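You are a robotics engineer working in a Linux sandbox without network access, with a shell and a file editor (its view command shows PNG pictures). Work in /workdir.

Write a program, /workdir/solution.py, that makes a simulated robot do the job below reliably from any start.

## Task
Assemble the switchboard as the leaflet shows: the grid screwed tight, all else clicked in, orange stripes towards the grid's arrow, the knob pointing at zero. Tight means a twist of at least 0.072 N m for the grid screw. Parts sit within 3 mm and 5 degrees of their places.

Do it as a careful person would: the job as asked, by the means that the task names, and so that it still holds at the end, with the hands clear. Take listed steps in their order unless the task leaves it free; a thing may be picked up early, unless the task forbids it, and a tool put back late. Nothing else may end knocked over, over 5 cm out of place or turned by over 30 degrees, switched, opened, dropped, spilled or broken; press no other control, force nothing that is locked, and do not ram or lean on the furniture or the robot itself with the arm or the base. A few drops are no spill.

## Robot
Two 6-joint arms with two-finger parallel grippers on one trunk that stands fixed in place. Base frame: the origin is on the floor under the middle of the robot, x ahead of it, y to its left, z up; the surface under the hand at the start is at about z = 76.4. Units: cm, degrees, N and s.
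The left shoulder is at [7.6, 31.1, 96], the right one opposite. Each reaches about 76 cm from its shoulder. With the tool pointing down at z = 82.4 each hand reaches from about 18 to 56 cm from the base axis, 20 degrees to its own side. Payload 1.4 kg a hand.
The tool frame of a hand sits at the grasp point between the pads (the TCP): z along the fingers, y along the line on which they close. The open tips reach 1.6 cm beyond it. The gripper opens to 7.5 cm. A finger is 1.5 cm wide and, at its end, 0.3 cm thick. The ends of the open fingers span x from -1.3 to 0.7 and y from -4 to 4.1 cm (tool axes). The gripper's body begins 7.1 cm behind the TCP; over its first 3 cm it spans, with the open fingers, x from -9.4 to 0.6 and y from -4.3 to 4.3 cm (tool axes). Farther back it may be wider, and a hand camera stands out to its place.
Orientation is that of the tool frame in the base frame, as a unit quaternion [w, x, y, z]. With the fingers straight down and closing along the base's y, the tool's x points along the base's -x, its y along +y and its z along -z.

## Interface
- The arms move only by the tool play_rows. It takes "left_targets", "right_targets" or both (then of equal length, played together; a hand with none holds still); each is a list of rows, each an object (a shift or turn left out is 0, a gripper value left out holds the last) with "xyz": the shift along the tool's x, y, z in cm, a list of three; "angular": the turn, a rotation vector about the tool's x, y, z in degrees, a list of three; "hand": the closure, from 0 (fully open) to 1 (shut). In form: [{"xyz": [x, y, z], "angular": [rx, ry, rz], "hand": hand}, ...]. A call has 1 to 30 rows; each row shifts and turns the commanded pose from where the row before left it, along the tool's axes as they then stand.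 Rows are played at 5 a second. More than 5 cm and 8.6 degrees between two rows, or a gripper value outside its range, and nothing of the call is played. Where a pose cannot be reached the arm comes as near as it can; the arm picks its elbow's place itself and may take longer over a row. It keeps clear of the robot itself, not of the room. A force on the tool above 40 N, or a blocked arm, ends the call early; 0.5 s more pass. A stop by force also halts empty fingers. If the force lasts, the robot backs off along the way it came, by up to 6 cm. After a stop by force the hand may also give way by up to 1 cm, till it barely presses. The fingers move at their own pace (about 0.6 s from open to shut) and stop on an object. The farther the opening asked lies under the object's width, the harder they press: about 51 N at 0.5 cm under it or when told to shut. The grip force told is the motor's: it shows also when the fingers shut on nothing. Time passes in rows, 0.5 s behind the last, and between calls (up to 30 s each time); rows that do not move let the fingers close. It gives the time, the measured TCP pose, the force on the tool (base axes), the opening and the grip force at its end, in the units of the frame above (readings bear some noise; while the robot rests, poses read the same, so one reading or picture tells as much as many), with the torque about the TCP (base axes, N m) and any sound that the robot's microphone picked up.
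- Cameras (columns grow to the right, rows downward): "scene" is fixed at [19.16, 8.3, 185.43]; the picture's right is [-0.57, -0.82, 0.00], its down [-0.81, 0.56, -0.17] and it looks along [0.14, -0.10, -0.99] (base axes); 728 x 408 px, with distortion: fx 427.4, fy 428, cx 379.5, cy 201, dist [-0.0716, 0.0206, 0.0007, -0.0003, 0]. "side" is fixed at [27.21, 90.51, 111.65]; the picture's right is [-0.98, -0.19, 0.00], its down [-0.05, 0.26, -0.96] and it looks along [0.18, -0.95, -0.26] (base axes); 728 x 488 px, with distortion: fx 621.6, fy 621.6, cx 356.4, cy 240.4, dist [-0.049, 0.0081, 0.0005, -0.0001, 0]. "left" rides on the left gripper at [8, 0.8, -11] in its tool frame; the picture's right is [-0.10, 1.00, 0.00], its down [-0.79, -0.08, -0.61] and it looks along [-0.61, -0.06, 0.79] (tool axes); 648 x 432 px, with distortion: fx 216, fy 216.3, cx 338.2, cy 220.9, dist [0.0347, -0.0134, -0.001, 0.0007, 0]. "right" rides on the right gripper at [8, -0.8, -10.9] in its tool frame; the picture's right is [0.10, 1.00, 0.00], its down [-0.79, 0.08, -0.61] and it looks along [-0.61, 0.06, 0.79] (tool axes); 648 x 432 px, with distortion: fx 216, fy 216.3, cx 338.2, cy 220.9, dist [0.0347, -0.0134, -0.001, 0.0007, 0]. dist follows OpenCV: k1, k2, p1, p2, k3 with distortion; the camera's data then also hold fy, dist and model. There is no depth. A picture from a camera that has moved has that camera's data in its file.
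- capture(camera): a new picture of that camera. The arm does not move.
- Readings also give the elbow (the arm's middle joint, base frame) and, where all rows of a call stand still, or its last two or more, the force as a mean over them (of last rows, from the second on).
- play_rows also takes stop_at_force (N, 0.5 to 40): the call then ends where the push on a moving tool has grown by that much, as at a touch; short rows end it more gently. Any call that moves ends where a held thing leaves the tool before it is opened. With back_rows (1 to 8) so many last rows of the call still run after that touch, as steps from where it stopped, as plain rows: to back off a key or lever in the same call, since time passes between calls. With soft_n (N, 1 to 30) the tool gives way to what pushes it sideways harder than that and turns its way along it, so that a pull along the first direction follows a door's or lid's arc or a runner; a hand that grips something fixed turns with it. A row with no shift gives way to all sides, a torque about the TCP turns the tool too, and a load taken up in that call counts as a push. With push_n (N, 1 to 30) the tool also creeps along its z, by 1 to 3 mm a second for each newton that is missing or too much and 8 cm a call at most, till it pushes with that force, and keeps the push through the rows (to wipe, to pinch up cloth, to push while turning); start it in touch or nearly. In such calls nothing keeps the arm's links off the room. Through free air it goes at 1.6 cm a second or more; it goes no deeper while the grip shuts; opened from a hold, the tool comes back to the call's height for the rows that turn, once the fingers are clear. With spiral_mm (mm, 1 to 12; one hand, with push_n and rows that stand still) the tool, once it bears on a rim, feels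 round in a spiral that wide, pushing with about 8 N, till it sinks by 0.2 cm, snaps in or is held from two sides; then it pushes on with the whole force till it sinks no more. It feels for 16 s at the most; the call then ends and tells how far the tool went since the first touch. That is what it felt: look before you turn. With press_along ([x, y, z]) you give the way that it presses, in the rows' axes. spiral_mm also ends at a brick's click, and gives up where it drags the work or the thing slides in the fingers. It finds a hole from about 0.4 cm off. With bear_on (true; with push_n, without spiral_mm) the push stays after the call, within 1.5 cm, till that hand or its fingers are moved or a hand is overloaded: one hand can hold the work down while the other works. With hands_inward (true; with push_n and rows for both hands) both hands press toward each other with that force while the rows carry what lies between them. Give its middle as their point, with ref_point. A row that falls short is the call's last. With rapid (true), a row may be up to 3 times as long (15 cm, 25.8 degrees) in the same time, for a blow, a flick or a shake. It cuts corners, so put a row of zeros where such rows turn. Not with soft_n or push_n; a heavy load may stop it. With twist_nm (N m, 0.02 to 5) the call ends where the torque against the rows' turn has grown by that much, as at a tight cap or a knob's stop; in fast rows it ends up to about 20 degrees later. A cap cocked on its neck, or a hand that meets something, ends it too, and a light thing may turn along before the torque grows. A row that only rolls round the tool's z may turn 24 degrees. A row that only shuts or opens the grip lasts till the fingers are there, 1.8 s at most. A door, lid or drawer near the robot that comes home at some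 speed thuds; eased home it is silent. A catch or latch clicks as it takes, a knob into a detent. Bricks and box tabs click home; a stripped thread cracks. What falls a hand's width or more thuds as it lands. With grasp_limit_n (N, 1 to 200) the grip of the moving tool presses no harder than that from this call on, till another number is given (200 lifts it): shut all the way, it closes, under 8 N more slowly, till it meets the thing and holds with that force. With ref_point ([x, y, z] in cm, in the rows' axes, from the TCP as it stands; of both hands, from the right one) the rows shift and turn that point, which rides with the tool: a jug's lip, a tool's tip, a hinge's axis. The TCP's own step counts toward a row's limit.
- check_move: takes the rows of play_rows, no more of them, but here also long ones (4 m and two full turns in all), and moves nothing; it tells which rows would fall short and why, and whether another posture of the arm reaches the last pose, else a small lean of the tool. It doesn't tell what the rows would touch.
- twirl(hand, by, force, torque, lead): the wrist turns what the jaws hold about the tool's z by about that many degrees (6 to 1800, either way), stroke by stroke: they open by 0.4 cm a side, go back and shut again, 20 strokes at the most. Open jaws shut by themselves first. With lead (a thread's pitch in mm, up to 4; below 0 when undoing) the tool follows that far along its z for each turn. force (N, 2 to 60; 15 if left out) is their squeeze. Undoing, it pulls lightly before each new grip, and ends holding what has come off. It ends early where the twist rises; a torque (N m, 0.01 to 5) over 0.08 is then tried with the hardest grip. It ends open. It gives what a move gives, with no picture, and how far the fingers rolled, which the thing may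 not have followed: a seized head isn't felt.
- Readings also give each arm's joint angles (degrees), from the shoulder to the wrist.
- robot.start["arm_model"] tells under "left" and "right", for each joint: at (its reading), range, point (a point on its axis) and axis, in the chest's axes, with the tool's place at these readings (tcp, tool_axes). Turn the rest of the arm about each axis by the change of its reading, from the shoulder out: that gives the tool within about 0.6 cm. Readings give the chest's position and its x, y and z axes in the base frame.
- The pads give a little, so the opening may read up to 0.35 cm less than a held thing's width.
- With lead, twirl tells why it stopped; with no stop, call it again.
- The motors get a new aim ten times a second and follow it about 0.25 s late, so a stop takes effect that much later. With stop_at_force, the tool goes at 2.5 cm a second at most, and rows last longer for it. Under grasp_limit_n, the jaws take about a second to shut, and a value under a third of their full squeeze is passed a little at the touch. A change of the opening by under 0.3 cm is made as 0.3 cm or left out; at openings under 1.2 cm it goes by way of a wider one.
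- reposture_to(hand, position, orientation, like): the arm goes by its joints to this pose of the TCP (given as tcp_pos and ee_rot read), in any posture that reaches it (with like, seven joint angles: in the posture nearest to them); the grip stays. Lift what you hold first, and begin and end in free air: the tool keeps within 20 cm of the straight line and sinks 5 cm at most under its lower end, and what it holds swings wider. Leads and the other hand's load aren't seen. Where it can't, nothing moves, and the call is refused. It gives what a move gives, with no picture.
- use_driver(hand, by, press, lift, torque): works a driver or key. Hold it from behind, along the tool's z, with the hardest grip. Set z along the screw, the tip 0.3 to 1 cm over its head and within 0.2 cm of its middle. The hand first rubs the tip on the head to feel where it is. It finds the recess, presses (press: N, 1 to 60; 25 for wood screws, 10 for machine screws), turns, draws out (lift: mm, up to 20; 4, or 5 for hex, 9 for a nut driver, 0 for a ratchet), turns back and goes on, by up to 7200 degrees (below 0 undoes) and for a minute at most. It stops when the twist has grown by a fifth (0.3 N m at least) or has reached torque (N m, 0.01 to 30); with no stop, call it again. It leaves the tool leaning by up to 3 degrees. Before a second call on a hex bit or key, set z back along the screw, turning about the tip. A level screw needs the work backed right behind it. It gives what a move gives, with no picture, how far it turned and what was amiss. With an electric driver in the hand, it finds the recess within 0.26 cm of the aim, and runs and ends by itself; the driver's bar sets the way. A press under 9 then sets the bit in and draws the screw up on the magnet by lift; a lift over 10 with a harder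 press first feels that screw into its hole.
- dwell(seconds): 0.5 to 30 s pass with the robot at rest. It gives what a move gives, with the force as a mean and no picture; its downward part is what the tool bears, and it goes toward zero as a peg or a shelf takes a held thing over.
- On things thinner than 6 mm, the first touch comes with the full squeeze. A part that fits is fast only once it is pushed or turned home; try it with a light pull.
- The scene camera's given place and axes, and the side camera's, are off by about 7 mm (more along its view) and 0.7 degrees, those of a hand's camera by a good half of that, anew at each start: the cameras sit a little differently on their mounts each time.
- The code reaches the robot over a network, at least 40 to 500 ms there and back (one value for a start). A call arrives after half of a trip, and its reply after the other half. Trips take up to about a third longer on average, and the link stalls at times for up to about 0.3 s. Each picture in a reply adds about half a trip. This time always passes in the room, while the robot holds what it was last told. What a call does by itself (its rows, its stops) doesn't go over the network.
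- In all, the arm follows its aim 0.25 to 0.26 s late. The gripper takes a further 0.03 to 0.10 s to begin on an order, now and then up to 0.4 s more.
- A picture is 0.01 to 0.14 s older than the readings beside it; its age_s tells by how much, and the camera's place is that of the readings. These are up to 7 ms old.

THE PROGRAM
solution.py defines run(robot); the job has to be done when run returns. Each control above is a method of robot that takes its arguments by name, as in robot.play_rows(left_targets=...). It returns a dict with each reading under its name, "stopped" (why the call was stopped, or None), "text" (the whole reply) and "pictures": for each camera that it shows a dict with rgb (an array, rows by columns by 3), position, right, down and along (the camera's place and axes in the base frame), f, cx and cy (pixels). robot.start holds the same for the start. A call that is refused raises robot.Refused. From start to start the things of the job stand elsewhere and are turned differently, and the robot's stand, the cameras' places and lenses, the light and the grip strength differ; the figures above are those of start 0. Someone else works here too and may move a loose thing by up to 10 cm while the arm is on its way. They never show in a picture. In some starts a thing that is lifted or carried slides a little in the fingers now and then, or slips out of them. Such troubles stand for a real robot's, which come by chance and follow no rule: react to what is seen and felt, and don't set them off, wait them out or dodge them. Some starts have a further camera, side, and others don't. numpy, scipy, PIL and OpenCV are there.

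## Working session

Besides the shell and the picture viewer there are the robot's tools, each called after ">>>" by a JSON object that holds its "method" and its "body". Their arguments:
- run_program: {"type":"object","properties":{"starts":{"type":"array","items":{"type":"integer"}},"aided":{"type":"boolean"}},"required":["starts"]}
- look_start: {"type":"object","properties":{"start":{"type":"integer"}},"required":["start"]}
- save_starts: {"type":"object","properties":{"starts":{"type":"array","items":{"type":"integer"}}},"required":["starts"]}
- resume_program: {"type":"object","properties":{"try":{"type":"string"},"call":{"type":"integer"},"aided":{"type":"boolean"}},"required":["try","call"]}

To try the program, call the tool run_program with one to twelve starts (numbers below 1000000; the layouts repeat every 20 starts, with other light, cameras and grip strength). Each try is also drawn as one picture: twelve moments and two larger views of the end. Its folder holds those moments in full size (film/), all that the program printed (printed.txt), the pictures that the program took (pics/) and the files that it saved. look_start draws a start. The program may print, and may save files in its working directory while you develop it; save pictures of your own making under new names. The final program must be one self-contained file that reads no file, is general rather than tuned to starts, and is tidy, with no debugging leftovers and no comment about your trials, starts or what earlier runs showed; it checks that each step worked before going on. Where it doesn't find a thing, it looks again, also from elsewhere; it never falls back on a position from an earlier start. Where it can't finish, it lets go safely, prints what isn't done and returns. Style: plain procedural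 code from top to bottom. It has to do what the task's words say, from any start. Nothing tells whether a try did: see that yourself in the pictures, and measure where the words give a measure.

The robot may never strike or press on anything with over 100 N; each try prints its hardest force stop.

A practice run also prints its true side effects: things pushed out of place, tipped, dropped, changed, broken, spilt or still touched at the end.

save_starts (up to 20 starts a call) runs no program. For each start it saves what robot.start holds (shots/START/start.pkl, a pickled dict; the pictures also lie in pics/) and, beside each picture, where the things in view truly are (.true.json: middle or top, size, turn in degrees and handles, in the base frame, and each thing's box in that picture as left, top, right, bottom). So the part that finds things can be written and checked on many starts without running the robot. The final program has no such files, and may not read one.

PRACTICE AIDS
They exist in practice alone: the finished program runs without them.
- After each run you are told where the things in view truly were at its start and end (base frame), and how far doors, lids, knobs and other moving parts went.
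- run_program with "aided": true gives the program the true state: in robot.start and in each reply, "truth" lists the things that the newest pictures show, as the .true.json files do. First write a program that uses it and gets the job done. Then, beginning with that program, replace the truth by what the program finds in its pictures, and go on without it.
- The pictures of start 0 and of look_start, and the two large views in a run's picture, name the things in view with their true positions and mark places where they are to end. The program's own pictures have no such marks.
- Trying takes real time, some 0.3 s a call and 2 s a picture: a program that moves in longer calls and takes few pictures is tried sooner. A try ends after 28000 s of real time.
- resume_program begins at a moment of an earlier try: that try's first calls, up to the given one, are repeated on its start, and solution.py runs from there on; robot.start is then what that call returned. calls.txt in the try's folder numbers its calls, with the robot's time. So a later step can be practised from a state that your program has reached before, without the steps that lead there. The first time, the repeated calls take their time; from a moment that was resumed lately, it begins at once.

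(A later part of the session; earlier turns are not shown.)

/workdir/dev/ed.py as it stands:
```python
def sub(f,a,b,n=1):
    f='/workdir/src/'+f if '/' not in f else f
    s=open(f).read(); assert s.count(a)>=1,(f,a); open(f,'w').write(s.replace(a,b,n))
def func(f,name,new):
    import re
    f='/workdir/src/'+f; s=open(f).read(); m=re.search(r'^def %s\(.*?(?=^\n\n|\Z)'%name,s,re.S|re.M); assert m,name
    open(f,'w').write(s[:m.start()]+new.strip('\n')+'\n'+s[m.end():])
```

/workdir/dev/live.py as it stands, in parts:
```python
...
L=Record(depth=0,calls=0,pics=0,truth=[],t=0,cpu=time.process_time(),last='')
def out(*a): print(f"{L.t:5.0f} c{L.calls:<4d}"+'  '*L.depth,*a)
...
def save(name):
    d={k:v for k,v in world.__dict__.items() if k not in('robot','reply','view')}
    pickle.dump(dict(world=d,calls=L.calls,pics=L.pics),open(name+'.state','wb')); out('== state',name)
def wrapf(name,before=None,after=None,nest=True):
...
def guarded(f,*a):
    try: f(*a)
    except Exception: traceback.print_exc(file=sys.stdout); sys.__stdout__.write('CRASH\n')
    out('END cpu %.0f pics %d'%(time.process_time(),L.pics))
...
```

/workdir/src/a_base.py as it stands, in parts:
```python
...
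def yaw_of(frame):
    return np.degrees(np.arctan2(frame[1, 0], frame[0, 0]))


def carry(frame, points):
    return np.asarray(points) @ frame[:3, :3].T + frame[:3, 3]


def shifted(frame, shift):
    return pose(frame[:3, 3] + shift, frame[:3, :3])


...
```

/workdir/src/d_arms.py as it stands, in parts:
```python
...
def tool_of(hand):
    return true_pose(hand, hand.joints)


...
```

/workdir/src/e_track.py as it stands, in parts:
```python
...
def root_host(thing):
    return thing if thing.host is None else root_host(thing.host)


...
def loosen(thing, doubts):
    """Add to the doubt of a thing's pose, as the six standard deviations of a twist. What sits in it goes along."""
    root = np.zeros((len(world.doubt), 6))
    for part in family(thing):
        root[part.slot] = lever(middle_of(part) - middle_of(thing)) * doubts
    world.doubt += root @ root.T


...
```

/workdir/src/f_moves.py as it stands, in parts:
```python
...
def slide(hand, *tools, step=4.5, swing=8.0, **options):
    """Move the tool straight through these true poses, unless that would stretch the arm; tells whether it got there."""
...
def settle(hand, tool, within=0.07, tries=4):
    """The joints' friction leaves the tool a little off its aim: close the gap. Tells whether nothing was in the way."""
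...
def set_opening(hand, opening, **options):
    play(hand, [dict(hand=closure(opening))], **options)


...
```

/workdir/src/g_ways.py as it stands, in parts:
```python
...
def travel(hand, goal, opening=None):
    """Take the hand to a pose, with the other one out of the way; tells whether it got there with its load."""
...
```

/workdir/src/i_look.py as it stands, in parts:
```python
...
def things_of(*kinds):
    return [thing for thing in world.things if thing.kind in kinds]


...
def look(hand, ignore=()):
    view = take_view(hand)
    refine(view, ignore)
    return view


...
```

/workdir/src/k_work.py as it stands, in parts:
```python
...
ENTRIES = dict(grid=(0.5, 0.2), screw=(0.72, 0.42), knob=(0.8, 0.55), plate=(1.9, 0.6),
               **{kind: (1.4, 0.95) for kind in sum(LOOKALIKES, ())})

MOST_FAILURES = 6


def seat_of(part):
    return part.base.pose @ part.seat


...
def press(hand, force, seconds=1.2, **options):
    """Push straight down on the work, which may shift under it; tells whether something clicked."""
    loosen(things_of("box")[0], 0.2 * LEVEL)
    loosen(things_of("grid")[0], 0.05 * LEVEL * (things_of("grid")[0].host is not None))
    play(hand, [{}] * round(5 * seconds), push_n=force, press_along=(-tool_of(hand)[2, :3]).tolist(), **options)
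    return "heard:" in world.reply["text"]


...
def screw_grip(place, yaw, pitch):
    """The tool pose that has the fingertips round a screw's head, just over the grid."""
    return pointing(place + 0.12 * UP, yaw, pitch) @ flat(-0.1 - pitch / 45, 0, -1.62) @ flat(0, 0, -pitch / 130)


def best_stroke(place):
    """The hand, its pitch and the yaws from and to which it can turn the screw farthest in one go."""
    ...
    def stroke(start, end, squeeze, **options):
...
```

```bash
cd /workdir && cat src/i_look.py dev/live.py lg fn
```

```text
# ---------------------------------------------------------------- looking at things, and looking for them

LEVEL = np.array([1, 1, 0.1, 0.3, 0.3, 6])
SLIP = np.array([0.8, 0.04, 0.5, 1.5, 7, 1.5])
LOOKALIKES = (("rocker", "indicator", "fuse"), ("socket", "regulator"))
OVERVIEW = ((0, 4), (-2, 27), (-12, -8), (-8, -28), (8, -18))


def things_of(*kinds):
    return [thing for thing in world.things if thing.kind in kinds]


def find_board(view):
    """The pose of the rectangle of the board's size that is the most wood-coloured against its surroundings."""
    x, y = np.meshgrid(np.arange(-5, 95, 0.5), np.arange(-75, 75, 0.5), indexing="ij")
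    points = np.stack([x, y, np.full_like(x, BOARD_Z)], -1)
    colour = np.log(sample(view.rgb, project(view, points)) + 6)
    shown, yellow = in_picture(view, carry(inv(view.pose), points)), colour[..., 1] - colour[..., 2]
    yellow = shown * (np.clip(yellow - np.percentile(yellow[shown], 25), 0, 0.24) - 0.12)
    x_near, y_near = np.meshgrid(*[np.arange(-46, 46.1, 0.5)] * 2, indexing="ij")
    best = []
    for yaw in np.arange(-20, 20.1, 1.0):
        along = np.stack([x_near, y_near], -1) @ turn((0, 0, yaw))[:2, :2]
        out = (np.abs(along) - SHAPES["board"].high[:2]).max(-1)
        mask = np.clip(-out, -0.5, 0.5) * np.where(out > -3, out < 2.5, 0.15)
        score = cv2.filter2D(yellow.astype(np.float32), -1, mask.astype(np.float32), borderType=cv2.BORDER_CONSTANT)
        best.append((score.max(), x.ravel()[score.argmax()], y.ravel()[score.argmax()], BOARD_Z, yaw))
    score, *place = max(best)
    return flat(*place) if score > 30 else None


def found_share(view, group):
    """Fit a group of things to the picture: for each the count of edge points and the share of them that was found."""
    return dict(zip(group, zip(*fit_things(view, group)))) if group else {}


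def overall(shares):
    count, share = np.reshape(list(shares), (-1, 2)).T
    return count.sum(), count @ share / max(count.sum(), 1)


def fit_afresh(view, group):
    """Fit a group that shows poorly, once as it is and once as if it had slid, and keep the better, or neither."""
    memory, outcomes = remember(), []
    for slack in (0, 0.4, 1):
        restore(memory)
        loosen(group[0], slack * (0.8 * LEVEL if group[0].holder is None else SLIP))
        for part in group[1:]:
            loosen(part, 0.12 * slack * LEVEL)
        shares = found_share(view, group)
        outcomes.append((overall(shares.values())[1] - 0.08 * np.sqrt(slack), shares, remember()))
        if outcomes[-1][0] > 0.72:
            break
    score, shares, state = max(outcomes, key=lambda outcome: outcome[0])
    restore(state if score > 0.42 else memory)
    return shares if score > 0.42 else {thing: (count, 0) for thing, (count, _) in shares.items()}


def refine(view, ignore=()):
    """Refine all poses by a picture. view.seen and view.missed list what showed as it should, and what did not."""
    things = [thing for thing in scenery(ignore)[:-3]
              if thing.holder in (None, view.hand) and thing.kind not in ("driver", "screw")]
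    groups = [[thing for thing in family(root) if thing in things] for root in things if root.host is None]
    for root, *_ in groups:
        loosen(root, 0.015 * LEVEL if root.holder is None else 0.06 * SLIP)
    memory, view.shares = remember(), found_share(view, things)
    counts = [overall(view.shares[thing] for thing in group) for group in groups]
    poor = [(count, group) for group, (count, share) in zip(groups, counts)
            if count >= 8 and share < 0.64 or any(view.shares[thing][0] > 150 and view.shares[thing][1] < 0.6 for thing in group)]
    if poor:
        restore(memory)
        view.shares.update(found_share(view, [thing for thing in things if not any(thing in group for _, group in poor)]))
    for count, group in sorted(poor, key=lambda each: -each[0]):
        if count >= 45 or group[0].holder is not None:
            view.shares.update(fit_afresh(view, group))
    view.seen = [thing for thing, (count, share) in view.shares.items() if count >= 8 and share > 0.38]
    view.missed = [thing for thing, (count, share) in view.shares.items() if count >= 30 and share <= 0.38]


def look(hand, ignore=()):
    view = take_view(hand)
    refine(view, ignore)
    return view


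def look_at(point, distance, earlier=(), ignore=()):
    """Bring a camera to where it sees the point, unlike the earlier views if it can, and look."""
    lines, offers = [unit(point - view.pose[:3, 3]) for view in earlier], []
    for hand in world.hands:
        cost, tool = viewpoint(hand, point, distance, lines)
        cost += 0.8 * hand.parked + norm(point - hand.shoulder[:3, 3]) / 12 + 5 * (hand.held is not None)
        offers.append((cost, hand, tool))
    _, hand, tool = min(offers, key=lambda offer: offer[0])
    if tool is not None:
        travel(hand, tool, None if hand.held else FULL_OPENING)
    view = look(hand, ignore)
    balance(view)
    return view


def whole(thing):
    """A thing and all that sits in it, as one body."""
    parts = family(thing)
    shape = thing.shape if len(parts) == 1 else solid(*[
        piece(carry(inv(thing.pose) @ part.pose, each.corners), list(PAINTS)[each.paint])
        for part in parts for each in part.shape.pieces])
    return Record(kind=thing.kind, shape=shape, thing=thing)


def take_find(thing, offer):
    """Box and plate look the same either way round; they count as facing the way they did."""
    flip = thing.kind in ("box", "plate") and offer.pose[:3, 0] @ thing.pose[:3, 0] < 0
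    put(thing, offer.pose @ flat(0, 0, 0, 180 * flip), 0.7 * pose_doubts(offer))


def find_in(views, things):
    """Search the pictures for those of the things that are lost, the large ones first."""
    evidences = [evidence(view, scenery(), stride=1 if things[0].kind == "screw" else 2) for view in views]
    for kinds in (["box"], ["grid"], ["plate"], ["driver"], sum(LOOKALIKES, ()), ["knob"], ["screw"]):
        wanted = [whole(thing) for thing in things if thing.lost and thing.kind in kinds]
        if wanted:
            for body, offer in search(wanted, evidences, scenery(), seeds_of(wanted, evidences, len(wanted) + 7)):
                take_find(body.thing, offer)
                explain(evidences, offer)
    return not any(thing.lost and thing.kind != "driver" for thing in things)


def lose(thing):
    for part in family(thing):
        part.lost = True


def seek(things, near=None):
    """Look for things: round a point first, then all over the board, then from close by."""
    board, tiny = world.things[0], things[0].kind == "screw"
    for thing in things:
        lose(thing)
    tours = [([carry(board.pose, (*spot, 0)) for spot in OVERVIEW], 29)] * (not tiny)
    tours += [([carry(board.pose, (x, y, 0)) for y in ys], 20)
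              for x, ys in ((14, (10, -6, -22)), (-2, (-30, -14, 2)), (-16, (2, -16, -34)), (6, (20, 34)), (-14, (34, 18)))]
    if near is not None:
        tours = [([near, near], 18 if tiny else 26)] * 2 + tours
    earlier = []
    for points, distance in tours:
        for point in points:
            earlier.append(look_at(point, distance, earlier if point is near else ()))
        if find_in(earlier[-len(points):], things):
            return True
    return False


def inspect(thing):
    """Look at a loose thing closely from two sides and settle how it lies. Tells whether it is there."""
    views, middle, body = [], middle_of(thing), whole(thing)
    for _ in range(2):
        views.append(look_at(middle, 14 + body.shape.radius, views, ignore=family(thing)))
    others, stride = scenery(family(thing)), 1 + (body.shape.radius > 6)
    evidences = [evidence(view, others, window_round(view, middle, body.shape.radius + 2.5), stride) for view in views]
    rivals = [Record(kind=kind, shape=SHAPES[kind]) for kinds in LOOKALIKES if thing.kind in kinds for kind in kinds]
    seeds = seeds_of([body], evidences, 1) if thing.kind == "screw" else []
    offers = offers_at(seeds[0] if seeds else middle, rivals or [body], evidences, others)
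    best = max((offer for offer in offers if offer.kind == thing.kind), key=worth, default=None)
    if best is None or best.share < 0.45 or best.total < 0.93 * max(offer.total for offer in offers):
        return False
    take_find(thing, best)
    return True


def sight(hand, part):
    """Look from where the hand is and refine the poses; tells whether the part shows about where it was thought."""
    world.view = view = look(hand)
    if part.kind != "screw":
        return part in view.seen
    balance(view)
    found = refit_screw(part, view)
    hidden, held = found.covered < 30, part.holder is not None
    if found.share > (0.65 if held else 0.5) and not hidden:
        part.pose, part.grip = found.pose, inv(tool_of(hand)) @ found.pose
    return found.share > 0.5 or hidden or held


def get_ready():
    """Find the board and the box, and learn from pictures of them how each arm and camera is off."""
    for hand in world.hands:
        park(hand)
    frame = find_board(make_view(world.robot.capture(camera="scene")["pictures"]["scene"]))
    for hand in world.hands:
        if frame is None:
            travel(hand, pointing((42, 0.3 * hand.shoulder[1, 3], 112), 0, -15), FULL_OPENING)
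            frame = find_board(take_view(hand))
    if frame is None:
        return False
    add_thing("board", frame, (1.3, 1.3, 0.01, 0.03, 0.03, 1.2))
    for kind in ("box", "grid", "plate", "driver", "knob", "screw", "screw") + 3 * ("rocker",) + sum(LOOKALIKES, ()):
        add_thing(kind, frame, np.zeros(6)).lost = True
    box, point = world.things[1], carry(frame, (-5, 0, 0))
    for hand in sorted(world.hands, key=lambda hand: norm(hand.shoulder[:3, 3] - point)):
        views = []
        for distance in (25, 22, 24, 20, 26, 23):
            travel(hand, viewpoint(hand, point, distance, [unit(point - view.pose[:3, 3]) for view in views])[1], FULL_OPENING)
            if not hand.calibrated:
                hand.calibrated = calibrate_camera(hand)
            views.append(take_view(hand))
            balance(views[-1])
            if box.lost and find_in(views[-1:], [box]):
                put(box, box.pose, (2.5, 2.5, 0.02, 0.05, 0.05, 4))
                fit_things(views[-1], [box])
            views[-1] = look(hand)
            if sum(box in view.seen and world.things[0] in view.seen for view in views) >= 3 and hand.calibrated:
                break
    return not box.lost
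# development harness: runs src/*.py with logging, saved pictures and saved states
import os,sys,time,pickle,functools,traceback,glob,copyreg
os.environ.setdefault('OPENBLAS_NUM_THREADS','1')
import env
from env import *
np.set_printoptions(suppress=True,linewidth=200,precision=2)
env.Thing.__module__='env'
L=Record(depth=0,calls=0,pics=0,truth=[],t=0,cpu=time.process_time(),last='')
def out(*a): print(f"{L.t:5.0f} c{L.calls:<4d}"+'  '*L.depth,*a)
class Spy:
    def __init__(s,r): s.r=r; s.start=r.start; s.Refused=r.Refused
    def __getattr__(s,k):
        f=getattr(s.r,k)
        def g(**kw):
            o=f(**kw); L.calls+=1; L.t=o.get('time',L.t)
            if 'truth' in o: L.truth=o['truth']
            if k=='capture': L.pics+=1; L.pic=o['pictures'][kw['camera']]
            extra=[l for l in o['text'].split('\n') if l and not l.startswith(('time:','left_','right_','chest','left joints','right joints','stops so far'))]
            if extra and k!='capture': out('said:',' | '.join(extra).replace('; the commanded pose is now the measured one','')[:230])
            return o
        return g
def nm(t): return t.kind if hasattr(t,'kind') else str(t)
def where(t): return f"{t.kind}{middle_of(t).round(1).tolist()} yaw {yaw_of(t.pose):.0f} tilt {angle_between(t.pose[:3,2],UP):.0f}"+(' LOST' if t.lost else '')
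def truth_of(t):
    B=[b for b in truth_bodies(L.truth) if b.kind=='box']; T=[x for x in L.truth if NAMES.get(x['name'])==t.kind]
    if not B or not T or world.things[1].lost: return ''
    M=world.things[1].pose@inv(B[0].pose); c=min(T,key=lambda x:norm(carry(M,x['centre'])-middle_of(t)))
    return f" TRUE d{carry(M,c['centre'])-middle_of(t)} yaw {wrap(c['yaw']+90+yaw_of(M)):.0f} tilt {c['tilt']}"
def save(name):
    d={k:v for k,v in world.__dict__.items() if k not in('robot','reply','view')}
    pickle.dump(dict(world=d,calls=L.calls,pics=L.pics),open(name+'.state','wb')); out('== state',name)
def wrapf(name,before=None,after=None,nest=True):
    f=getattr(env,name)
    def g(*a,**k):
        if before: before(*a,**k)
        L.depth+=nest
        try: r=f(*a,**k)
        finally: L.depth-=nest
        if after: after(r,*a,**k)
        return r
    setattr(env,name,g)
def dump_view(v):
    ok,jpg=cv2.imencode('.png',np.asarray(L.pic['rgb'])[...,::-1])
    pickle.dump(dict(png=jpg,pic={k:x for k,x in L.pic.items() if k!='rgb'},pose=v.pose,hand=v.hand.name,tool=tool_of(v.hand),width=v.hand.width,joints=[h.joints for h in world.hands],
        things=[(t.kind,t.pose,t.lost) for t in world.things],before=L.before,shares=[(t.kind,t.holder is not None,*x) for t,x in v.shares.items()],truth=L.truth),open(f'p{L.pics:03d}.pk','wb'))
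def b_look(v,ignore=()):
    L.before=pickle.dumps(dict(world={k:x for k,x in world.__dict__.items() if k not in('robot','reply','view','things')},things=[{k:x for k,x in t.__dict__.items() if k in('kind','pose','slot','grip','lost')}|dict(host=t.host and world.things.index(t.host),holder=t.holder and t.holder.name) for t in world.things],ignore=[world.things.index(t) for t in ignore]))
def a_look(r,v,ignore=()):
    dump_view(v)
    out(f'. p{L.pics}',v.hand.name[0],' '.join(f'{t.kind[:3]}:{n}/{s:.1f}' for t,(n,s) in v.shares.items() if t.holder or (n>=30 and s<.45)),*(['MISSED',*map(nm,v.missed)] if v.missed else []))
def a_afresh(r,v,g):
    d=twist_between(L.was,g[0].pose,g[0].shape.middle)
    if norm(d[:3])>.15 or norm(d[3:])>1.5: out('afresh',g[0].kind,d,'%d/%.2f'%overall(r.values()))
def a_plan(p,part,*a):
    if p is None: return out('plan NONE')
    out('plan',p.hand.name,'HOME' if p.home else 'stage',f'cost {p.cost:.1f} tilt {angle_between((part.pose@p.grip)[:3,2],-UP):.0f} hold {angle_between(p.hold[:3,2],-UP):.0f} w{p.width:.1f} open {p.opening:.1f} pad',carry(p.hold,p.centre)[[0,2]],'away',p.away,*([] if p.home else ['rest',p.rest[:3,3],round(angle_between(p.rest[:3,2],UP))]))
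def hook():
    wrapf('refine',before=b_look,after=a_look,nest=False); wrapf('fit_afresh',before=lambda v,g:setattr(L,'was',g[0].pose),after=a_afresh,nest=False)
    wrapf('calibrate_camera',after=lambda r,h:out('calibrate',h.name,r),nest=False)
    wrapf('get_ready',after=lambda r:(out('ready',r,where(world.things[0]),where(world.things[1]),*[f'{h.error[:6]} {h.error[6:12]}' for h in world.hands]),save('ready')))
    wrapf('seek',before=lambda t,near=None:out('seek',*map(nm,t)),after=lambda r,t,near=None:(out('seek ->',r),[out('  ',where(x),truth_of(x)) for x in t]))
    wrapf('inspect',after=lambda r,t:out('inspect',r,where(t),truth_of(t)))
    wrapf('plan_move',after=a_plan)
    wrapf('take',after=lambda r,t,p:out('take',r,'w',p.hand.width,'g',p.hand.squeeze,*(['slip',twist_between(p.hold,t.grip,p.centre),truth_of(t)] if t.holder else [])))
    wrapf('set_down',after=lambda r,t,*a:out('set_down',where(t)))
    wrapf('line_up',after=lambda r,t,p:out('line_up',r,'off',twist_between(seat_of(t)@p.spin,t.pose),truth_of(t)))
    wrapf('press',after=lambda r,h,f,*a,**k:out('press',f,*k,r,'F',h.force,'w',h.width,*(['h %.2f'%env.height_over_seat(h.held,Record(hand=h))] if h.held else [])),nest=False)
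    wrapf('put_home',after=lambda r,t,p:out('put_home',r,'off',twist_between(seat_of(t),t.pose),truth_of(t)))
    wrapf('refit_screw',after=lambda r,s,*a:out('refit %.2f cov %.0f'%(r.share,r.covered),twist_between(s.pose,r.pose,(0,0,1.4))),nest=False)
    wrapf('fit_part',before=lambda t:(save('%02d%s'%(L.calls,t.kind)),out('FIT',t.kind)),after=lambda r,t:out('FIT',t.kind,'->',r,'cpu %.0f'%time.process_time()))
    wrapf('tighten',before=lambda t:(save('%02dtighten'%L.calls),out('TIGHTEN')),after=lambda r,t:out('TIGHTEN ->',r,where(world.things[1]),truth_of(t)))
    wrapf('best_stroke',after=lambda r,p:out('stroke',*([r[1].name,*r[2:]] if r else ['NONE'])))
    wrapf('feel_tip',after=lambda r,t,p:out('felt',truth_of(t)))
    wrapf('set_opening',after=lambda r,h,o,**k:L.__dict__.get('v') and o==0 and out('shut',h.width,h.squeeze),nest=False)
    wrapf('travel',after=lambda r,h,*a:r or out('travel FAILED',h.name),nest=False)
env.MOST_FAILURES=2
def start(robot,state=None):
    sys.stdout=open('log.txt','w',buffering=1); hook(); spy=Spy(robot)
    if state:
        d=pickle.load(open(state,'rb')); world.__dict__.update(d['world']); world.robot=spy; L.calls,L.pics=d['calls'],d['pics']
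        for t in world.things: t.shape=SHAPES[t.kind]
        note(robot.start if 'left_tcp_pos' in robot.start else spy.dwell(seconds=.5))
    return spy
def guarded(f,*a):
    try: f(*a)
    except Exception: traceback.print_exc(file=sys.stdout); sys.__stdout__.write('CRASH\n')
    out('END cpu %.0f pics %d'%(time.process_time(),L.pics))
def full(robot): guarded(env.run,start(robot))
#!/bin/bash
# show a run's log compactly: lg RUN [start] ; env V=1 shows looks
f=$(ls -d /workdir/runs/$1*start${2:-*}/log.txt | head -1)
if [ -n "$V" ]; then cat $f; else grep -v -E ' \. p[0-9]+ [lr]( [a-z]{3}:[0-9]+/(0\.[6-9]|1\.0))* ?$' $f; fi | sed -E 's/ +/ /g; s/\[ /[/g; s/ \]/]/g' | cut -c1-${W:-220}
#!/bin/bash
for n in "$@"; do awk -v n="$n" '$0 ~ "^def "n"\\(" {p=1; print; next} p && /^[^ ]/ {exit} p' <(cat /workdir/src/*.py) | cat -s; done
```

```bash
cd /workdir && cat src/e_track.py | sed -n 1,150p
```

```text
# ---------------------------------------------------------------- keeping track of the arms' errors and the parts
# One Kalman filter holds both arms' errors and a twist for each thing. Every picture refines them together.

world = Record(robot=None, reply=None, hands=[], things=[], doubt=np.zeros((0, 0)))
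TABLE = Record(shape=SHAPES["table"], pose=flat(0, 0, TABLE_Z))
SHELF = Record(shape=solid(block(-15, 17.2, -45, 45, 79.7, 87, "other")), pose=np.eye(4))
Thing = type("Thing", (Record,), dict(__eq__=object.__eq__, __ne__=object.__ne__, __hash__=object.__hash__))


def new_slot(doubts):
    size = len(world.doubt)
    world.doubt = np.pad(world.doubt, (0, len(doubts)))
    world.doubt[size:, size:] = np.diag(np.square(doubts))
    return slice(size, len(world.doubt))


def add_thing(kind, frame, doubts):
    thing = Thing(kind=kind, shape=SHAPES[kind], pose=frame, slot=new_slot(doubts), holder=None, grip=None,
                  host=None, lost=False)
    world.things.append(thing)
    return thing


def root_host(thing):
    return thing if thing.host is None else root_host(thing.host)


def family(thing):
    """A thing with all that has been put into it."""
    return [thing] + [part for child in world.things if child.host is thing for part in family(child)]


def loosen(thing, doubts):
    """Add to the doubt of a thing's pose, as the six standard deviations of a twist. What sits in it goes along."""
    root = np.zeros((len(world.doubt), 6))
    for part in family(thing):
        root[part.slot] = lever(middle_of(part) - middle_of(thing)) * doubts
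    world.doubt += root @ root.T


def put(thing, frame, doubts):
    """Forget what was known of a thing's pose, but for how it sits in its host."""
    change, move = np.eye(len(world.doubt)), frame @ inv(thing.pose)
    parts = family(thing)
    for part in parts:
        part.pose, part.lost = move @ part.pose, False
    for part in parts:
        change[part.slot, thing.slot] -= lever(middle_of(part) - middle_of(thing))
        if thing.host is not None:
            change[part.slot, thing.host.slot] = lever(middle_of(part) - middle_of(thing.host))
    world.doubt = change @ world.doubt @ change.T
    loosen(thing, doubts)


def lever(offset):
    """Turns a twist about a point into the same twist about the point at this offset from it."""
    result = np.eye(6)
    result[:3, 3:] = np.radians(np.cross(np.eye(3), offset).T)
    return result


def both_axes(frame):
    return np.kron(np.eye(2), frame[:3, :3])


def tool_slopes(hand):
    """How the tool's twist depends on all that the filter holds."""
    tool, slopes = tool_of(hand), np.zeros((6, len(world.doubt)))
    for index, step in enumerate(0.01 * np.eye(len(hand.error))[:REST.stop]):
        slopes[:, hand.slot.start + index] = twist_between(tool, true_pose(hand, hand.joints, hand.error + step)) / 0.01
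    return slopes


def thing_slopes(thing, tools):
    """How a thing's twist about its middle depends on all that the filter holds; in a hand it is kept in tool axes."""
    slopes = np.zeros((6, len(world.doubt)))
    slopes[:, thing.slot] = np.eye(6)
    if thing.holder is None:
        return slopes
    tool = tool_of(thing.holder)
    return both_axes(tool) @ slopes + lever(middle_of(thing) - tool[:3, 3]) @ tools[thing.holder.name]


def set_holder(thing, hand):
    """From now on the thing rides with this hand, or with none."""
    tools = {each.name: tool_slopes(each) for each in world.hands}
    change = np.eye(len(world.doubt))
    change[thing.slot] = thing_slopes(thing, tools)
    if thing.holder is not None:
        thing.holder.held = None
    thing.holder = hand
    if hand is not None:
        tool = tool_of(hand)
        change[thing.slot] = both_axes(tool).T @ (change[thing.slot] - lever(middle_of(thing) - tool[:3, 3]) @ tools[hand.name])
        hand.held, thing.grip = thing, inv(tool) @ thing.pose
    world.doubt = change @ world.doubt @ change.T


def note_joints(hand, joints):
    """The arm has moved: the changeable rest of its error fades, and what it holds goes along."""
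    keep = np.exp(-norm((joints - hand.joints) * (1, 1, 1, 0.7, 0.7, 0.4)) / 25 - 0.02)
    rest = np.arange(len(world.doubt))[hand.slot][REST]
    hand.error[REST] *= keep
    world.doubt[rest] *= keep
    world.doubt[:, rest] *= keep
    world.doubt[rest, rest] += (1 - keep ** 2) * ERROR_DOUBT[REST] ** 2
    hand.joints = joints
    if hand.held is not None:
        hand.held.pose = tool_of(hand) @ hand.held.grip


def remember():
    return ([hand.error.copy() for hand in world.hands], [(thing.pose, thing.grip) for thing in world.things],
            world.doubt.copy())


def restore(memory, change=None):
    """Go back to a remembered state, plus a change to it."""
    change = np.zeros(len(memory[2])) if change is None else change
    world.doubt = memory[2].copy()
    for hand, error in zip(world.hands, memory[0]):
        hand.error = error + change[hand.slot]
    for thing, (frame, grip) in zip(world.things, memory[1]):
        if thing.holder is None:
            thing.pose = nudged(frame, change[thing.slot], carry(frame, thing.shape.middle))
        else:
            thing.grip = nudged(grip, change[thing.slot], carry(grip, thing.shape.middle))
            thing.pose = tool_of(thing.holder) @ thing.grip


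def root_of(covariance):
    values, vectors = np.linalg.eigh(covariance)
    return vectors * np.sqrt(np.maximum(values, 0))


def hand_bodies(hand):
    tool = tool_of(hand)
    return [Record(shape=PALM, pose=tool)] + [Record(shape=finger, pose=tool @ flat(0, side * hand.width / 2, 0))
                                              for finger, side in zip(FINGERS, (1, -1))]


def robot_bodies(hand):
    """What of the robot may stand before this hand's camera."""
    bodies = hand_bodies(hand) + [Record(shape=SHELF.shape, pose=flat(0.8, 0, 0))]
    for arm in world.hands:
        joints = arm.shoulder[:3, 3] + np.vstack([np.zeros(3), arm_links(arm.joints)])
        links = [(joints[0], joints[1]), (joints[1], joints[2])] + [(joints[2], tool_of(arm)[:3, 3])] * (arm is not hand)
        bodies += [Record(shape=LINK, pose=pose(start, turn_onto(UP, end - start))) for start, end in links]
```

```bash
cd /workdir && cat src/g_ways.py
```

```text
# ---------------------------------------------------------------- finding free ways for a hand

def lattice(*axes):
    return np.array(list(itertools.product(*axes)), float)


def along_edges(pieces, spacing):
    points = [np.linspace(a, b, 2 + int(norm(b - a) / spacing)) for part in pieces for a, b in part.edges]
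    return np.unique(np.vstack(points).round(2), axis=0)


FINGER_POINTS = np.vstack([along_edges(FINGERS[0].pieces[:1], 0.7), along_edges(FINGERS[0].pieces[1:], 2.0)])
PALM_POINTS = np.vstack([lattice(np.linspace(-9.6, 1, 7), np.linspace(-5, 5, 7), [-6.2]),
                         lattice((-9.6, -4.3, 1), (-5, 0, 5), [-10]), lattice((-8, -1), (-3.5, 3.5), (-14, -19))])
CAMERA_POINTS = lattice((-1.6, 0, 1.6), (-1.6, 0, 1.6), (0.2, -3.2))
HEADROOM = Record(shape=SHAPES["table"], pose=flat(0, 0, BOARD_Z + 4.7))


def obstacles(*but):
    return scenery(but + tuple(hand.held for hand in world.hands))


def gaps(points, bodies, most=4.0):
    """Each point's distance from the nearest body, up to a limit."""
    result = np.full(len(points), most)
    low, high = points.min(0) - most, points.max(0) + most
    for body in bodies:
        shape, middle = body.shape, middle_of(body)
        if norm(middle - np.clip(middle, low, high)) > shape.radius:
            continue
        local = (points - body.pose[:3, 3]) @ body.pose[:3, :3]
        near = np.flatnonzero(np.maximum(shape.low - local, local - shape.high).max(1) < result)
        if len(near):
            heights = shape.planes[:, :3] @ local[near].T.astype(np.float32) + shape.planes[:, 3:]
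            result[near] = np.minimum(result[near], np.maximum.reduceat(heights, shape.first).min(0))
    return result


def hand_points(hand, opening):
    """Points all over the hand, and the berth that each wants: it grows away from the fingertips."""
    finger = FINGER_POINTS + (0, opening / 2, 0)
    points = np.vstack([finger, finger * (1, -1, 1), PALM_POINTS, carry(hand.mount, CAMERA_POINTS)])
    return points, 0.055 * norm(points[:, [0, 2]] - (0, 1.6), axis=1) - 0.03


def clearance(hand, tools, opening, bodies, load=None, most=1.5):
    """For each tool pose, the least gap between the hand with its load and the bodies, less the berth."""
    points, berth = hand_points(hand, opening)
    if load is not None:
        carried = carry(load.grip, along_edges(load.shape.pieces, 2.5)[::1 + len(load.shape.pieces) // 4])
        points, berth = np.vstack([points, carried]), np.r_[berth, np.zeros(len(carried))]
    placed = points @ np.swapaxes(tools[:, :3, :3], 1, 2) + tools[:, None, :3, 3]
    return (gaps(placed.reshape(-1, 3), bodies, most).reshape(len(tools), -1) - berth).min(1)


def lifted_joints(hand, tool, height):
    """The joints with the tool about that much higher; it moves in or out where the arm cannot go straight up."""
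    inward = unit((hand.shoulder[:3, 3] - tool[:3, 3]) * (1, 1, 0))
    shifts = [height * (share * UP + back * inward) for share in (1, 0.7, 0.4, 0) for back in (0, 0.3, 0.6, -0.3)]
    joints = joints_for(hand, poses(tool[:3, 3] + shifts, tool[:3, :3]))
    return joints[np.argmax(joint_room(joints) > min(1, joint_room(joints[-1]) - 0.1))]


def sweep(hand, start, end):
    """Joints along the even way from one posture to another, spaced so that each step makes one row."""
    fine = np.linspace(start, end, 80)
    tools = arm_pose(fine)
    cosine = (np.einsum("nij,nij->n", tools[1:, :3, :3], tools[:-1, :3, :3]) - 1) / 2
    rows = np.r_[0, np.cumsum(np.maximum(norm(np.diff(tools[:, :3, 3], axis=0), axis=1) / 4.4,
                                         np.degrees(np.arccos(np.clip(cosine, -1, 1))) / 8.2) + 1e-9)]
    return start + np.outer(np.interp(np.linspace(0, rows[-1], int(rows[-1]) + 2), rows, np.linspace(0, 1, 80)), end - start)


def route(hand, goal, opening):
    """Rows that rise as far as needed, cross over and come down at the goal. Long ways pass over everything."""
    ends, bodies = (tool_of(hand), goal), obstacles()
    bodies += [HEADROOM] * int(norm(ends[0][:2, 3] - goal[:2, 3]) > 10)
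    width = hand.width if opening is None else max(opening, hand.width)

    def room(joints):
        return clearance(hand, true_pose(hand, np.array(joints)), width, bodies, hand.held, 4.0)

    steps = [[lifted_joints(hand, end, height) for height in (0, 1.5, 3, 5, 7, 10, 14)] for end in ends]
    steps = [joints[np.argmax(np.minimum(room(joints), 1.2)):] for joints in steps]
    for extra in range(5):
        way = sweep(hand, *(joints[min(extra, len(joints) - 1)] for joints in steps))
        from_ends = np.minimum(np.arange(len(way)), np.arange(len(way))[::-1])
        if (room(way) > np.minimum(1.1 + 0.5 * from_ends, 2.4)).all():
            break
    rise = between(ends[0], true_pose(hand, way[0]), 2.5) if norm(way[0] - hand.joints) > 0.5 else []
    fall = between(true_pose(hand, way[-1]), goal, 2.0)
    rows = rows_through(hand, np.vstack([joints_for(hand, rise + [true_pose(hand, way[0])])[:-1], way[1:],
                                         joints_for(hand, fall)]))
    if opening is not None:
        rows[min(len(rise), len(rows) - 1)]["hand"] = closure(opening)
    return rows


def travel(hand, goal, opening=None):
    """Take the hand to a pose, with the other one out of the way; tells whether it got there with its load."""
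    if hand.parked:
        hand.parked = False
        for other in world.hands:
            if other is not hand and not other.parked:
                park(other)
    for _ in range(3):
        done = play(hand, route(hand, goal, opening))
        if let_fall(hand):
            return False
        if done and norm(tool_of(hand)[:3, 3] - goal[:3, 3]) < 1.5:
            return True
    return False


def let_fall(hand):
    """Tells whether the hand has just lost its load, which then counts as lost below the hand."""
    part = hand.held
    if part is None or hand.width > 0.5 * hand.held_width:
        return False
    set_holder(part, None)
    part.pose, part.lost = shifted(part.pose, (BOARD_Z + 1 - middle_of(part)[2]) * UP), True
    return True


def park(hand):
    """Out of the other hand's way, and out of the scene camera's."""
    side = np.sign(hand.shoulder[1, 3])
    hand.parked = False
    travel(hand, pointing((26, 37 * side, 99), 15 * side, 10))
    hand.parked = True


def viewpoint(hand, point, distance, earlier=()):
    """A tool pose from which the camera sees the point past the fingers: steeply, unlike the earlier sight lines,
    and not far from where the hand is. Returns its cost and the pose."""
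    yaw, pitch, lean, ahead, scale = lattice(range(-180, 180, 20), range(-30, 60, 12), (-20, 0, 20), (0, 14, 28), (1, 1.25)).T
    axes, mount = pointing((0, 0, 0), yaw, pitch, lean)[:, :3, :3], mount_of(hand)
    rays = np.einsum("nij,nj->ni", axes, turns(1, -ahead)[:, :, 2])
    eyes = point - distance * scale[:, None] * rays
    tools = poses(eyes - axes @ mount[:3, 3], axes)
    joints = joints_for(hand, tools)
    cost = ((np.degrees(np.arccos(np.clip(-rays[:, 2], -1, 1))) / 28) ** 2 + 3 * (scale - 1) + (ahead == 0) * 0.2
            + np.abs(joints - hand.joints).max(1) / 110 + np.where(joint_room(joints) > 4, 0, np.inf))
    for line in earlier:
        cost += 2.5 * np.maximum(1 - np.degrees(np.arccos(np.clip(rays @ line, -1, 1))) / 38, 0)
    order, bodies = np.argsort(cost)[:np.isfinite(cost).sum()], obstacles()
    for first in range(0, min(len(order), 600), 30):
        some = order[first:first + 30]
        for index in some[clearance(hand, tools[some], FULL_OPENING, bodies, hand.held, 3.0) > 1.3]:
            depth, which, _, _ = cast(bodies, eyes[index], rays[index][None])
            if depth[0] > distance * scale[index] - 0.6 or norm(middle_of(bodies[which[0]]) - point) < 1.5:
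                return cost[index], tools[index]
    return np.inf, None
```

```bash
cd /workdir/dev && cat ed.py && python - <<'E'
from ed import *
func('k_work.py','tighten','''def turn_stroke(screw, hand, pitch, yaws, home):
    """Grip the head, bear down on it so that the box stays put, and turn it through these yaws or till the twist
    rises. Tells how far it turned, or None if the head was not there."""
    if not settle(hand, screw_grip(mouth_of(screw), yaws[0], pitch), 0.07, 3):
        return None
    set_opening(hand, 0, grasp_limit_n=200)
    turned = None
    if 0.5 < hand.width < 1.1:
        press(hand, 5, 0.6)
        start = tool_of(hand)
        places = np.linspace(mouth_of(screw), home, len(yaws))
        tools = screw_grip(places, yaws, pitch)
        tools[:, 2, 3] = start[2, 3]
        free = slide(hand, *tools[1:], swing=8.4, push_n=5, press_along=(-start[2, :3]).tolist(), twist_nm=TWIST)
        turned = (yaw_of(start @ DOWN) - yaw_of(tool_of(hand) @ DOWN) + 20) % 360 - 20
    set_opening(hand, 2.2)
    slide(hand, shifted(tool_of(hand), UP))
    return turned


def mouth_of(screw):
    return carry(seat_of(screw), (0, 0, ENTRIES["screw"][0]))


def tighten(screw):
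    """Run the screw in with the fingertips, stroke by stroke, till the twist rises right at the start of a stroke."""
    box, grid = root_host(screw), screw.base
    home, offer = mouth_of(screw), best_stroke(mouth_of(screw))
    if offer is None:
        return False
    _, hand, pitch, first, last = offer
    if not travel(hand, screw_grip(home + 3 * UP, first, pitch), 2.2) or grid not in look(hand).seen:
        return False
    firm = 0
    for _ in range(16):
        turned = turn_stroke(screw, hand, pitch, np.linspace(first, last, 2 + int((first - last) / 8)), home)
        if turned is None:
            return False
        firm = firm + 1 if turned < 40 else 0
        slide(hand, *screw_grip(mouth_of(screw) + UP, np.linspace(first - turned, first, 2 + int(abs(turned) / 8)), pitch), swing=8.4)
        loosen(box, 0.2 * LEVEL)
        if grid not in look(hand).seen:
            return False
        if firm == 2:
            return True
    return False
''')
sub('k_work.py','MOST_FAILURES = 6\n','MOST_FAILURES = 6\nTWIST = 0.12\n')
E
cat > /workdir/solution.py <<'E'
import sys; sys.path.insert(0,'/workdir/dev')
from live import *
def T(): return [(x['name'][:1],x['centre'],x['yaw']) for x in L.truth if x['name'] in('surface box','grid screw')]
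def go(spy):
    wrapf('turn_stroke',after=lambda r,s,h,*a:out('stroke',r,*T()),nest=False)
    wrapf('slide',after=lambda r,h,*t,**k:'twist_nm' in k and out('turn',r,h.width,h.squeeze,'F',h.force,'T',h.torque),nest=False)
    for s in things_of('screw'):
        if not env.tighten(s): break
    save('tight')
def run(robot): guarded(go,start(robot,'/workdir/runs/022_start3/screws.state'))
E
```

```text
def sub(f,a,b,n=1):
    f='/workdir/src/'+f if '/' not in f else f
    s=open(f).read(); assert s.count(a)>=1,(f,a); open(f,'w').write(s.replace(a,b,n))
def func(f,name,new):
    import re
    f='/workdir/src/'+f; s=open(f).read(); m=re.search(r'^def %s\(.*?(?=^\n\n|\Z)'%name,s,re.S|re.M); assert m,name
    open(f,'w').write(s[:m.start()]+new.strip('\n')+'\n'+s[m.end():])
```

>>> {"method": "resume_program", "body": {"try": "runs/022_start3", "call": 243, "aided": true}}

```text
start 3: the program ran to its end; ended at 464 s after 8 calls; force stops 0; side effects: sb grid is still touched; sb screw1 is still touched; picture: runs/025_start3/film.png
truly, at the start (base frame, cm): surface box middle [39.5, 2.0, 79.1], turned -90.0 degrees; module grid middle [53.0, 26.5, 78.8], turned -90.0 degrees; grid screw middle [58.5, -2.8, 78.1], turned -90.0 degrees; grid screw middle [62.7, -11.0, 77.2], turned -62.0 degrees; rocker switch module middle [38.0, 17.0, 79.0], turned -90.0 degrees; rocker switch module middle [38.0, 22.8, 79.0], turned -90.0 degrees; rocker switch module middle [38.0, 28.6, 79.0], turned -90.0 degrees; rocker switch module middle [38.0, 34.4, 79.0], turned -90.0 degrees; red indicator module middle [26.5, -14.4, 78.2], turned 180.0 degrees; black fuse module middle [31.3, -21.6, 78.5], turned 144.0 degrees; three-pin module middle [32.6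, -29.6, 78.7], turned -84.0 degrees; fan regulator module middle [39.5, -25.4, 79.1], turned -95.0 degrees; regulator knob middle [39.8, -18.9, 78.1], turned -14.0 degrees; face plate middle [53.5, -23.5, 78.7], turned -90.0 degrees; switchboard kit board middle [45.0, 2.0, 77.2], turned -90.0 degrees; cross screwdriver middle [52.5, 1.9, 78.8], turned -90.0 degrees
truly, at the end (base frame, cm): surface box middle [40.0, 2.5, 79.1], turned -90.0 degrees; module grid middle [40.0, 2.5, 81.1], turned -90.0 degrees; grid screw middle [40.1, -5.3, 81.0], turned -108.0 degrees; grid screw middle [39.9, 10.3, 80.9], turned -94.0 degrees; rocker switch module middle [38.0, 17.0, 79.0], turned -90.0 degrees; rocker switch module middle [38.0, 22.8, 79.0], turned -90.0 degrees; rocker switch module middle [38.0, 28.6, 79.0], turned -90.0 degrees; rocker switch module middle [38.0, 34.4, 79.0], turned -90.0 degrees; red indicator module middle [26.5, -14.4, 78.2], turned -180.0 degrees; black fuse module middle [31.3, -21.6, 78.5], turned 144.0 degrees; three-pin module middle [32.6, -29.6, 78.7], turned -84.0 degrees; fan regulator module middle [39.5, -25.4, 79.1], turned -95.0 degrees; regulator knob middle [39.8, -18.9, 78.1], turned -14.0 degrees; face plate middle [53.5, -23.5, 78.7], turned -90.0 degrees; switchboard kit board middle [45.0, 2.0, 77.2], turned -90.0 degrees; cross screwdriver middle [52.5, 2.0, 78.8], turned -89.0 degrees
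CRASH
```

```bash
cd /workdir && ./lg 025 | grep -v ' press '
```

```text
 0 c243 == state 243tighten
 0 c243 TIGHTEN
 0 c243 stroke left 7 79.78054903669121 -140.2194509633088
 464 c251 turn True 0.78 50.8 F [-1.7 0. 5.2] T [0.05 0.02 0.08]
Traceback (most recent call last):
 File "/workdir/dev/live.py", line 85, in guarded
 try: f(*a)
 ~^^^^
 File "solution.py", line 8, in go
 if not env.tighten(s): break
 ~~~~~~~~~~~^^^
 File "/workdir/dev/live.py", line 37, in g
 try: r=f(*a,**k)
 ~^^^^^^^^
 File "/workdir/src/k_work.py", line 255, in tighten
 turned = turn_stroke(screw, hand, pitch, np.linspace(first, last, 2 + int((first - last) / 8)), home)
 File "/workdir/dev/live.py", line 37, in g
 try: r=f(*a,**k)
 ~^^^^^^^^
 File "/workdir/src/k_work.py", line 234, in turn_stroke
 turned = (yaw_of(start @ DOWN) - yaw_of(tool_of(hand) @ DOWN) + 20) % 360 - 20
 ~~~~~~^~~~~~
ValueError: matmul: Input operand 1 has a mismatch in its core dimension 0, with gufunc signature (n?,k),(k,m?)->(n?,m?) (size 3 is different from 4)
 464 c251 END cpu 1 pics 74
```

```bash
cd /workdir && sed -i 's/yaw_of(start @ DOWN) - yaw_of(tool_of(hand) @ DOWN)/yaw_of(start) - yaw_of(tool_of(hand))/' src/k_work.py
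```

```text
(no output)
```

>>> {"method": "resume_program", "body": {"try": "runs/022_start3", "call": 243, "aided": true}}

```text
start 3: the program ran to its end; ended at 965 s after 239 calls; force stops 0; side effects: none; picture: runs/026_start3/film.png
truly, at the start (base frame, cm): surface box middle [39.5, 2.0, 79.1], turned -90.0 degrees; module grid middle [53.0, 26.5, 78.8], turned -90.0 degrees; grid screw middle [58.5, -2.8, 78.1], turned -90.0 degrees; grid screw middle [62.7, -11.0, 77.2], turned -62.0 degrees; rocker switch module middle [38.0, 17.0, 79.0], turned -90.0 degrees; rocker switch module middle [38.0, 22.8, 79.0], turned -90.0 degrees; rocker switch module middle [38.0, 28.6, 79.0], turned -90.0 degrees; rocker switch module middle [38.0, 34.4, 79.0], turned -90.0 degrees; red indicator module middle [26.5, -14.4, 78.2], turned 180.0 degrees; black fuse module middle [31.3, -21.6, 78.5], turned 144.0 degrees; three-pin module middle [32.6, -29.6, 78.7], turned -84.0 degrees; fan regulator module middle [39.5, -25.4, 79.1], turned -95.0 degrees; regulator knob middle [39.8, -18.9, 78.1], turned -14.0 degrees; face plate middle [53.5, -23.5, 78.7], turned -90.0 degrees; switchboard kit board middle [45.0, 2.0, 77.2], turned -90.0 degrees; cross screwdriver middle [52.5, 1.9, 78.8], turned -90.0 degrees
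truly, at the end (base frame, cm): surface box middle [40.6, 3.1, 79.1], turned -87.0 degrees; module grid middle [40.7, 3.2, 81.1], turned -87.0 degrees; grid screw middle [41.0, -4.6, 80.5], turned -106.0 degrees; grid screw middle [40.2, 10.9, 80.5], turned 127.0 degrees; rocker switch module middle [38.0, 17.0, 79.0], turned -90.0 degrees; rocker switch module middle [38.0, 22.8, 79.0], turned -90.0 degrees; rocker switch module middle [38.0, 28.6, 79.0], turned -90.0 degrees; rocker switch module middle [38.0, 34.4, 79.0], turned -90.0 degrees; red indicator module middle [26.4, -14.4, 78.2], turned 180.0 degrees; black fuse module middle [31.3, -21.6, 78.5], turned 144.0 degrees; three-pin module middle [32.6, -29.6, 78.7], turned -84.0 degrees; fan regulator module middle [39.5, -25.4, 79.1], turned -95.0 degrees; regulator knob middle [39.8, -18.9, 78.1], turned -14.0 degrees; face plate middle [53.5, -23.5, 78.7], turned -90.0 degrees; switchboard kit board middle [45.0, 2.0, 77.2], turned -90.0 degrees; cross screwdriver middle [52.5, 2.0, 78.8], turned -89.0 degrees
```

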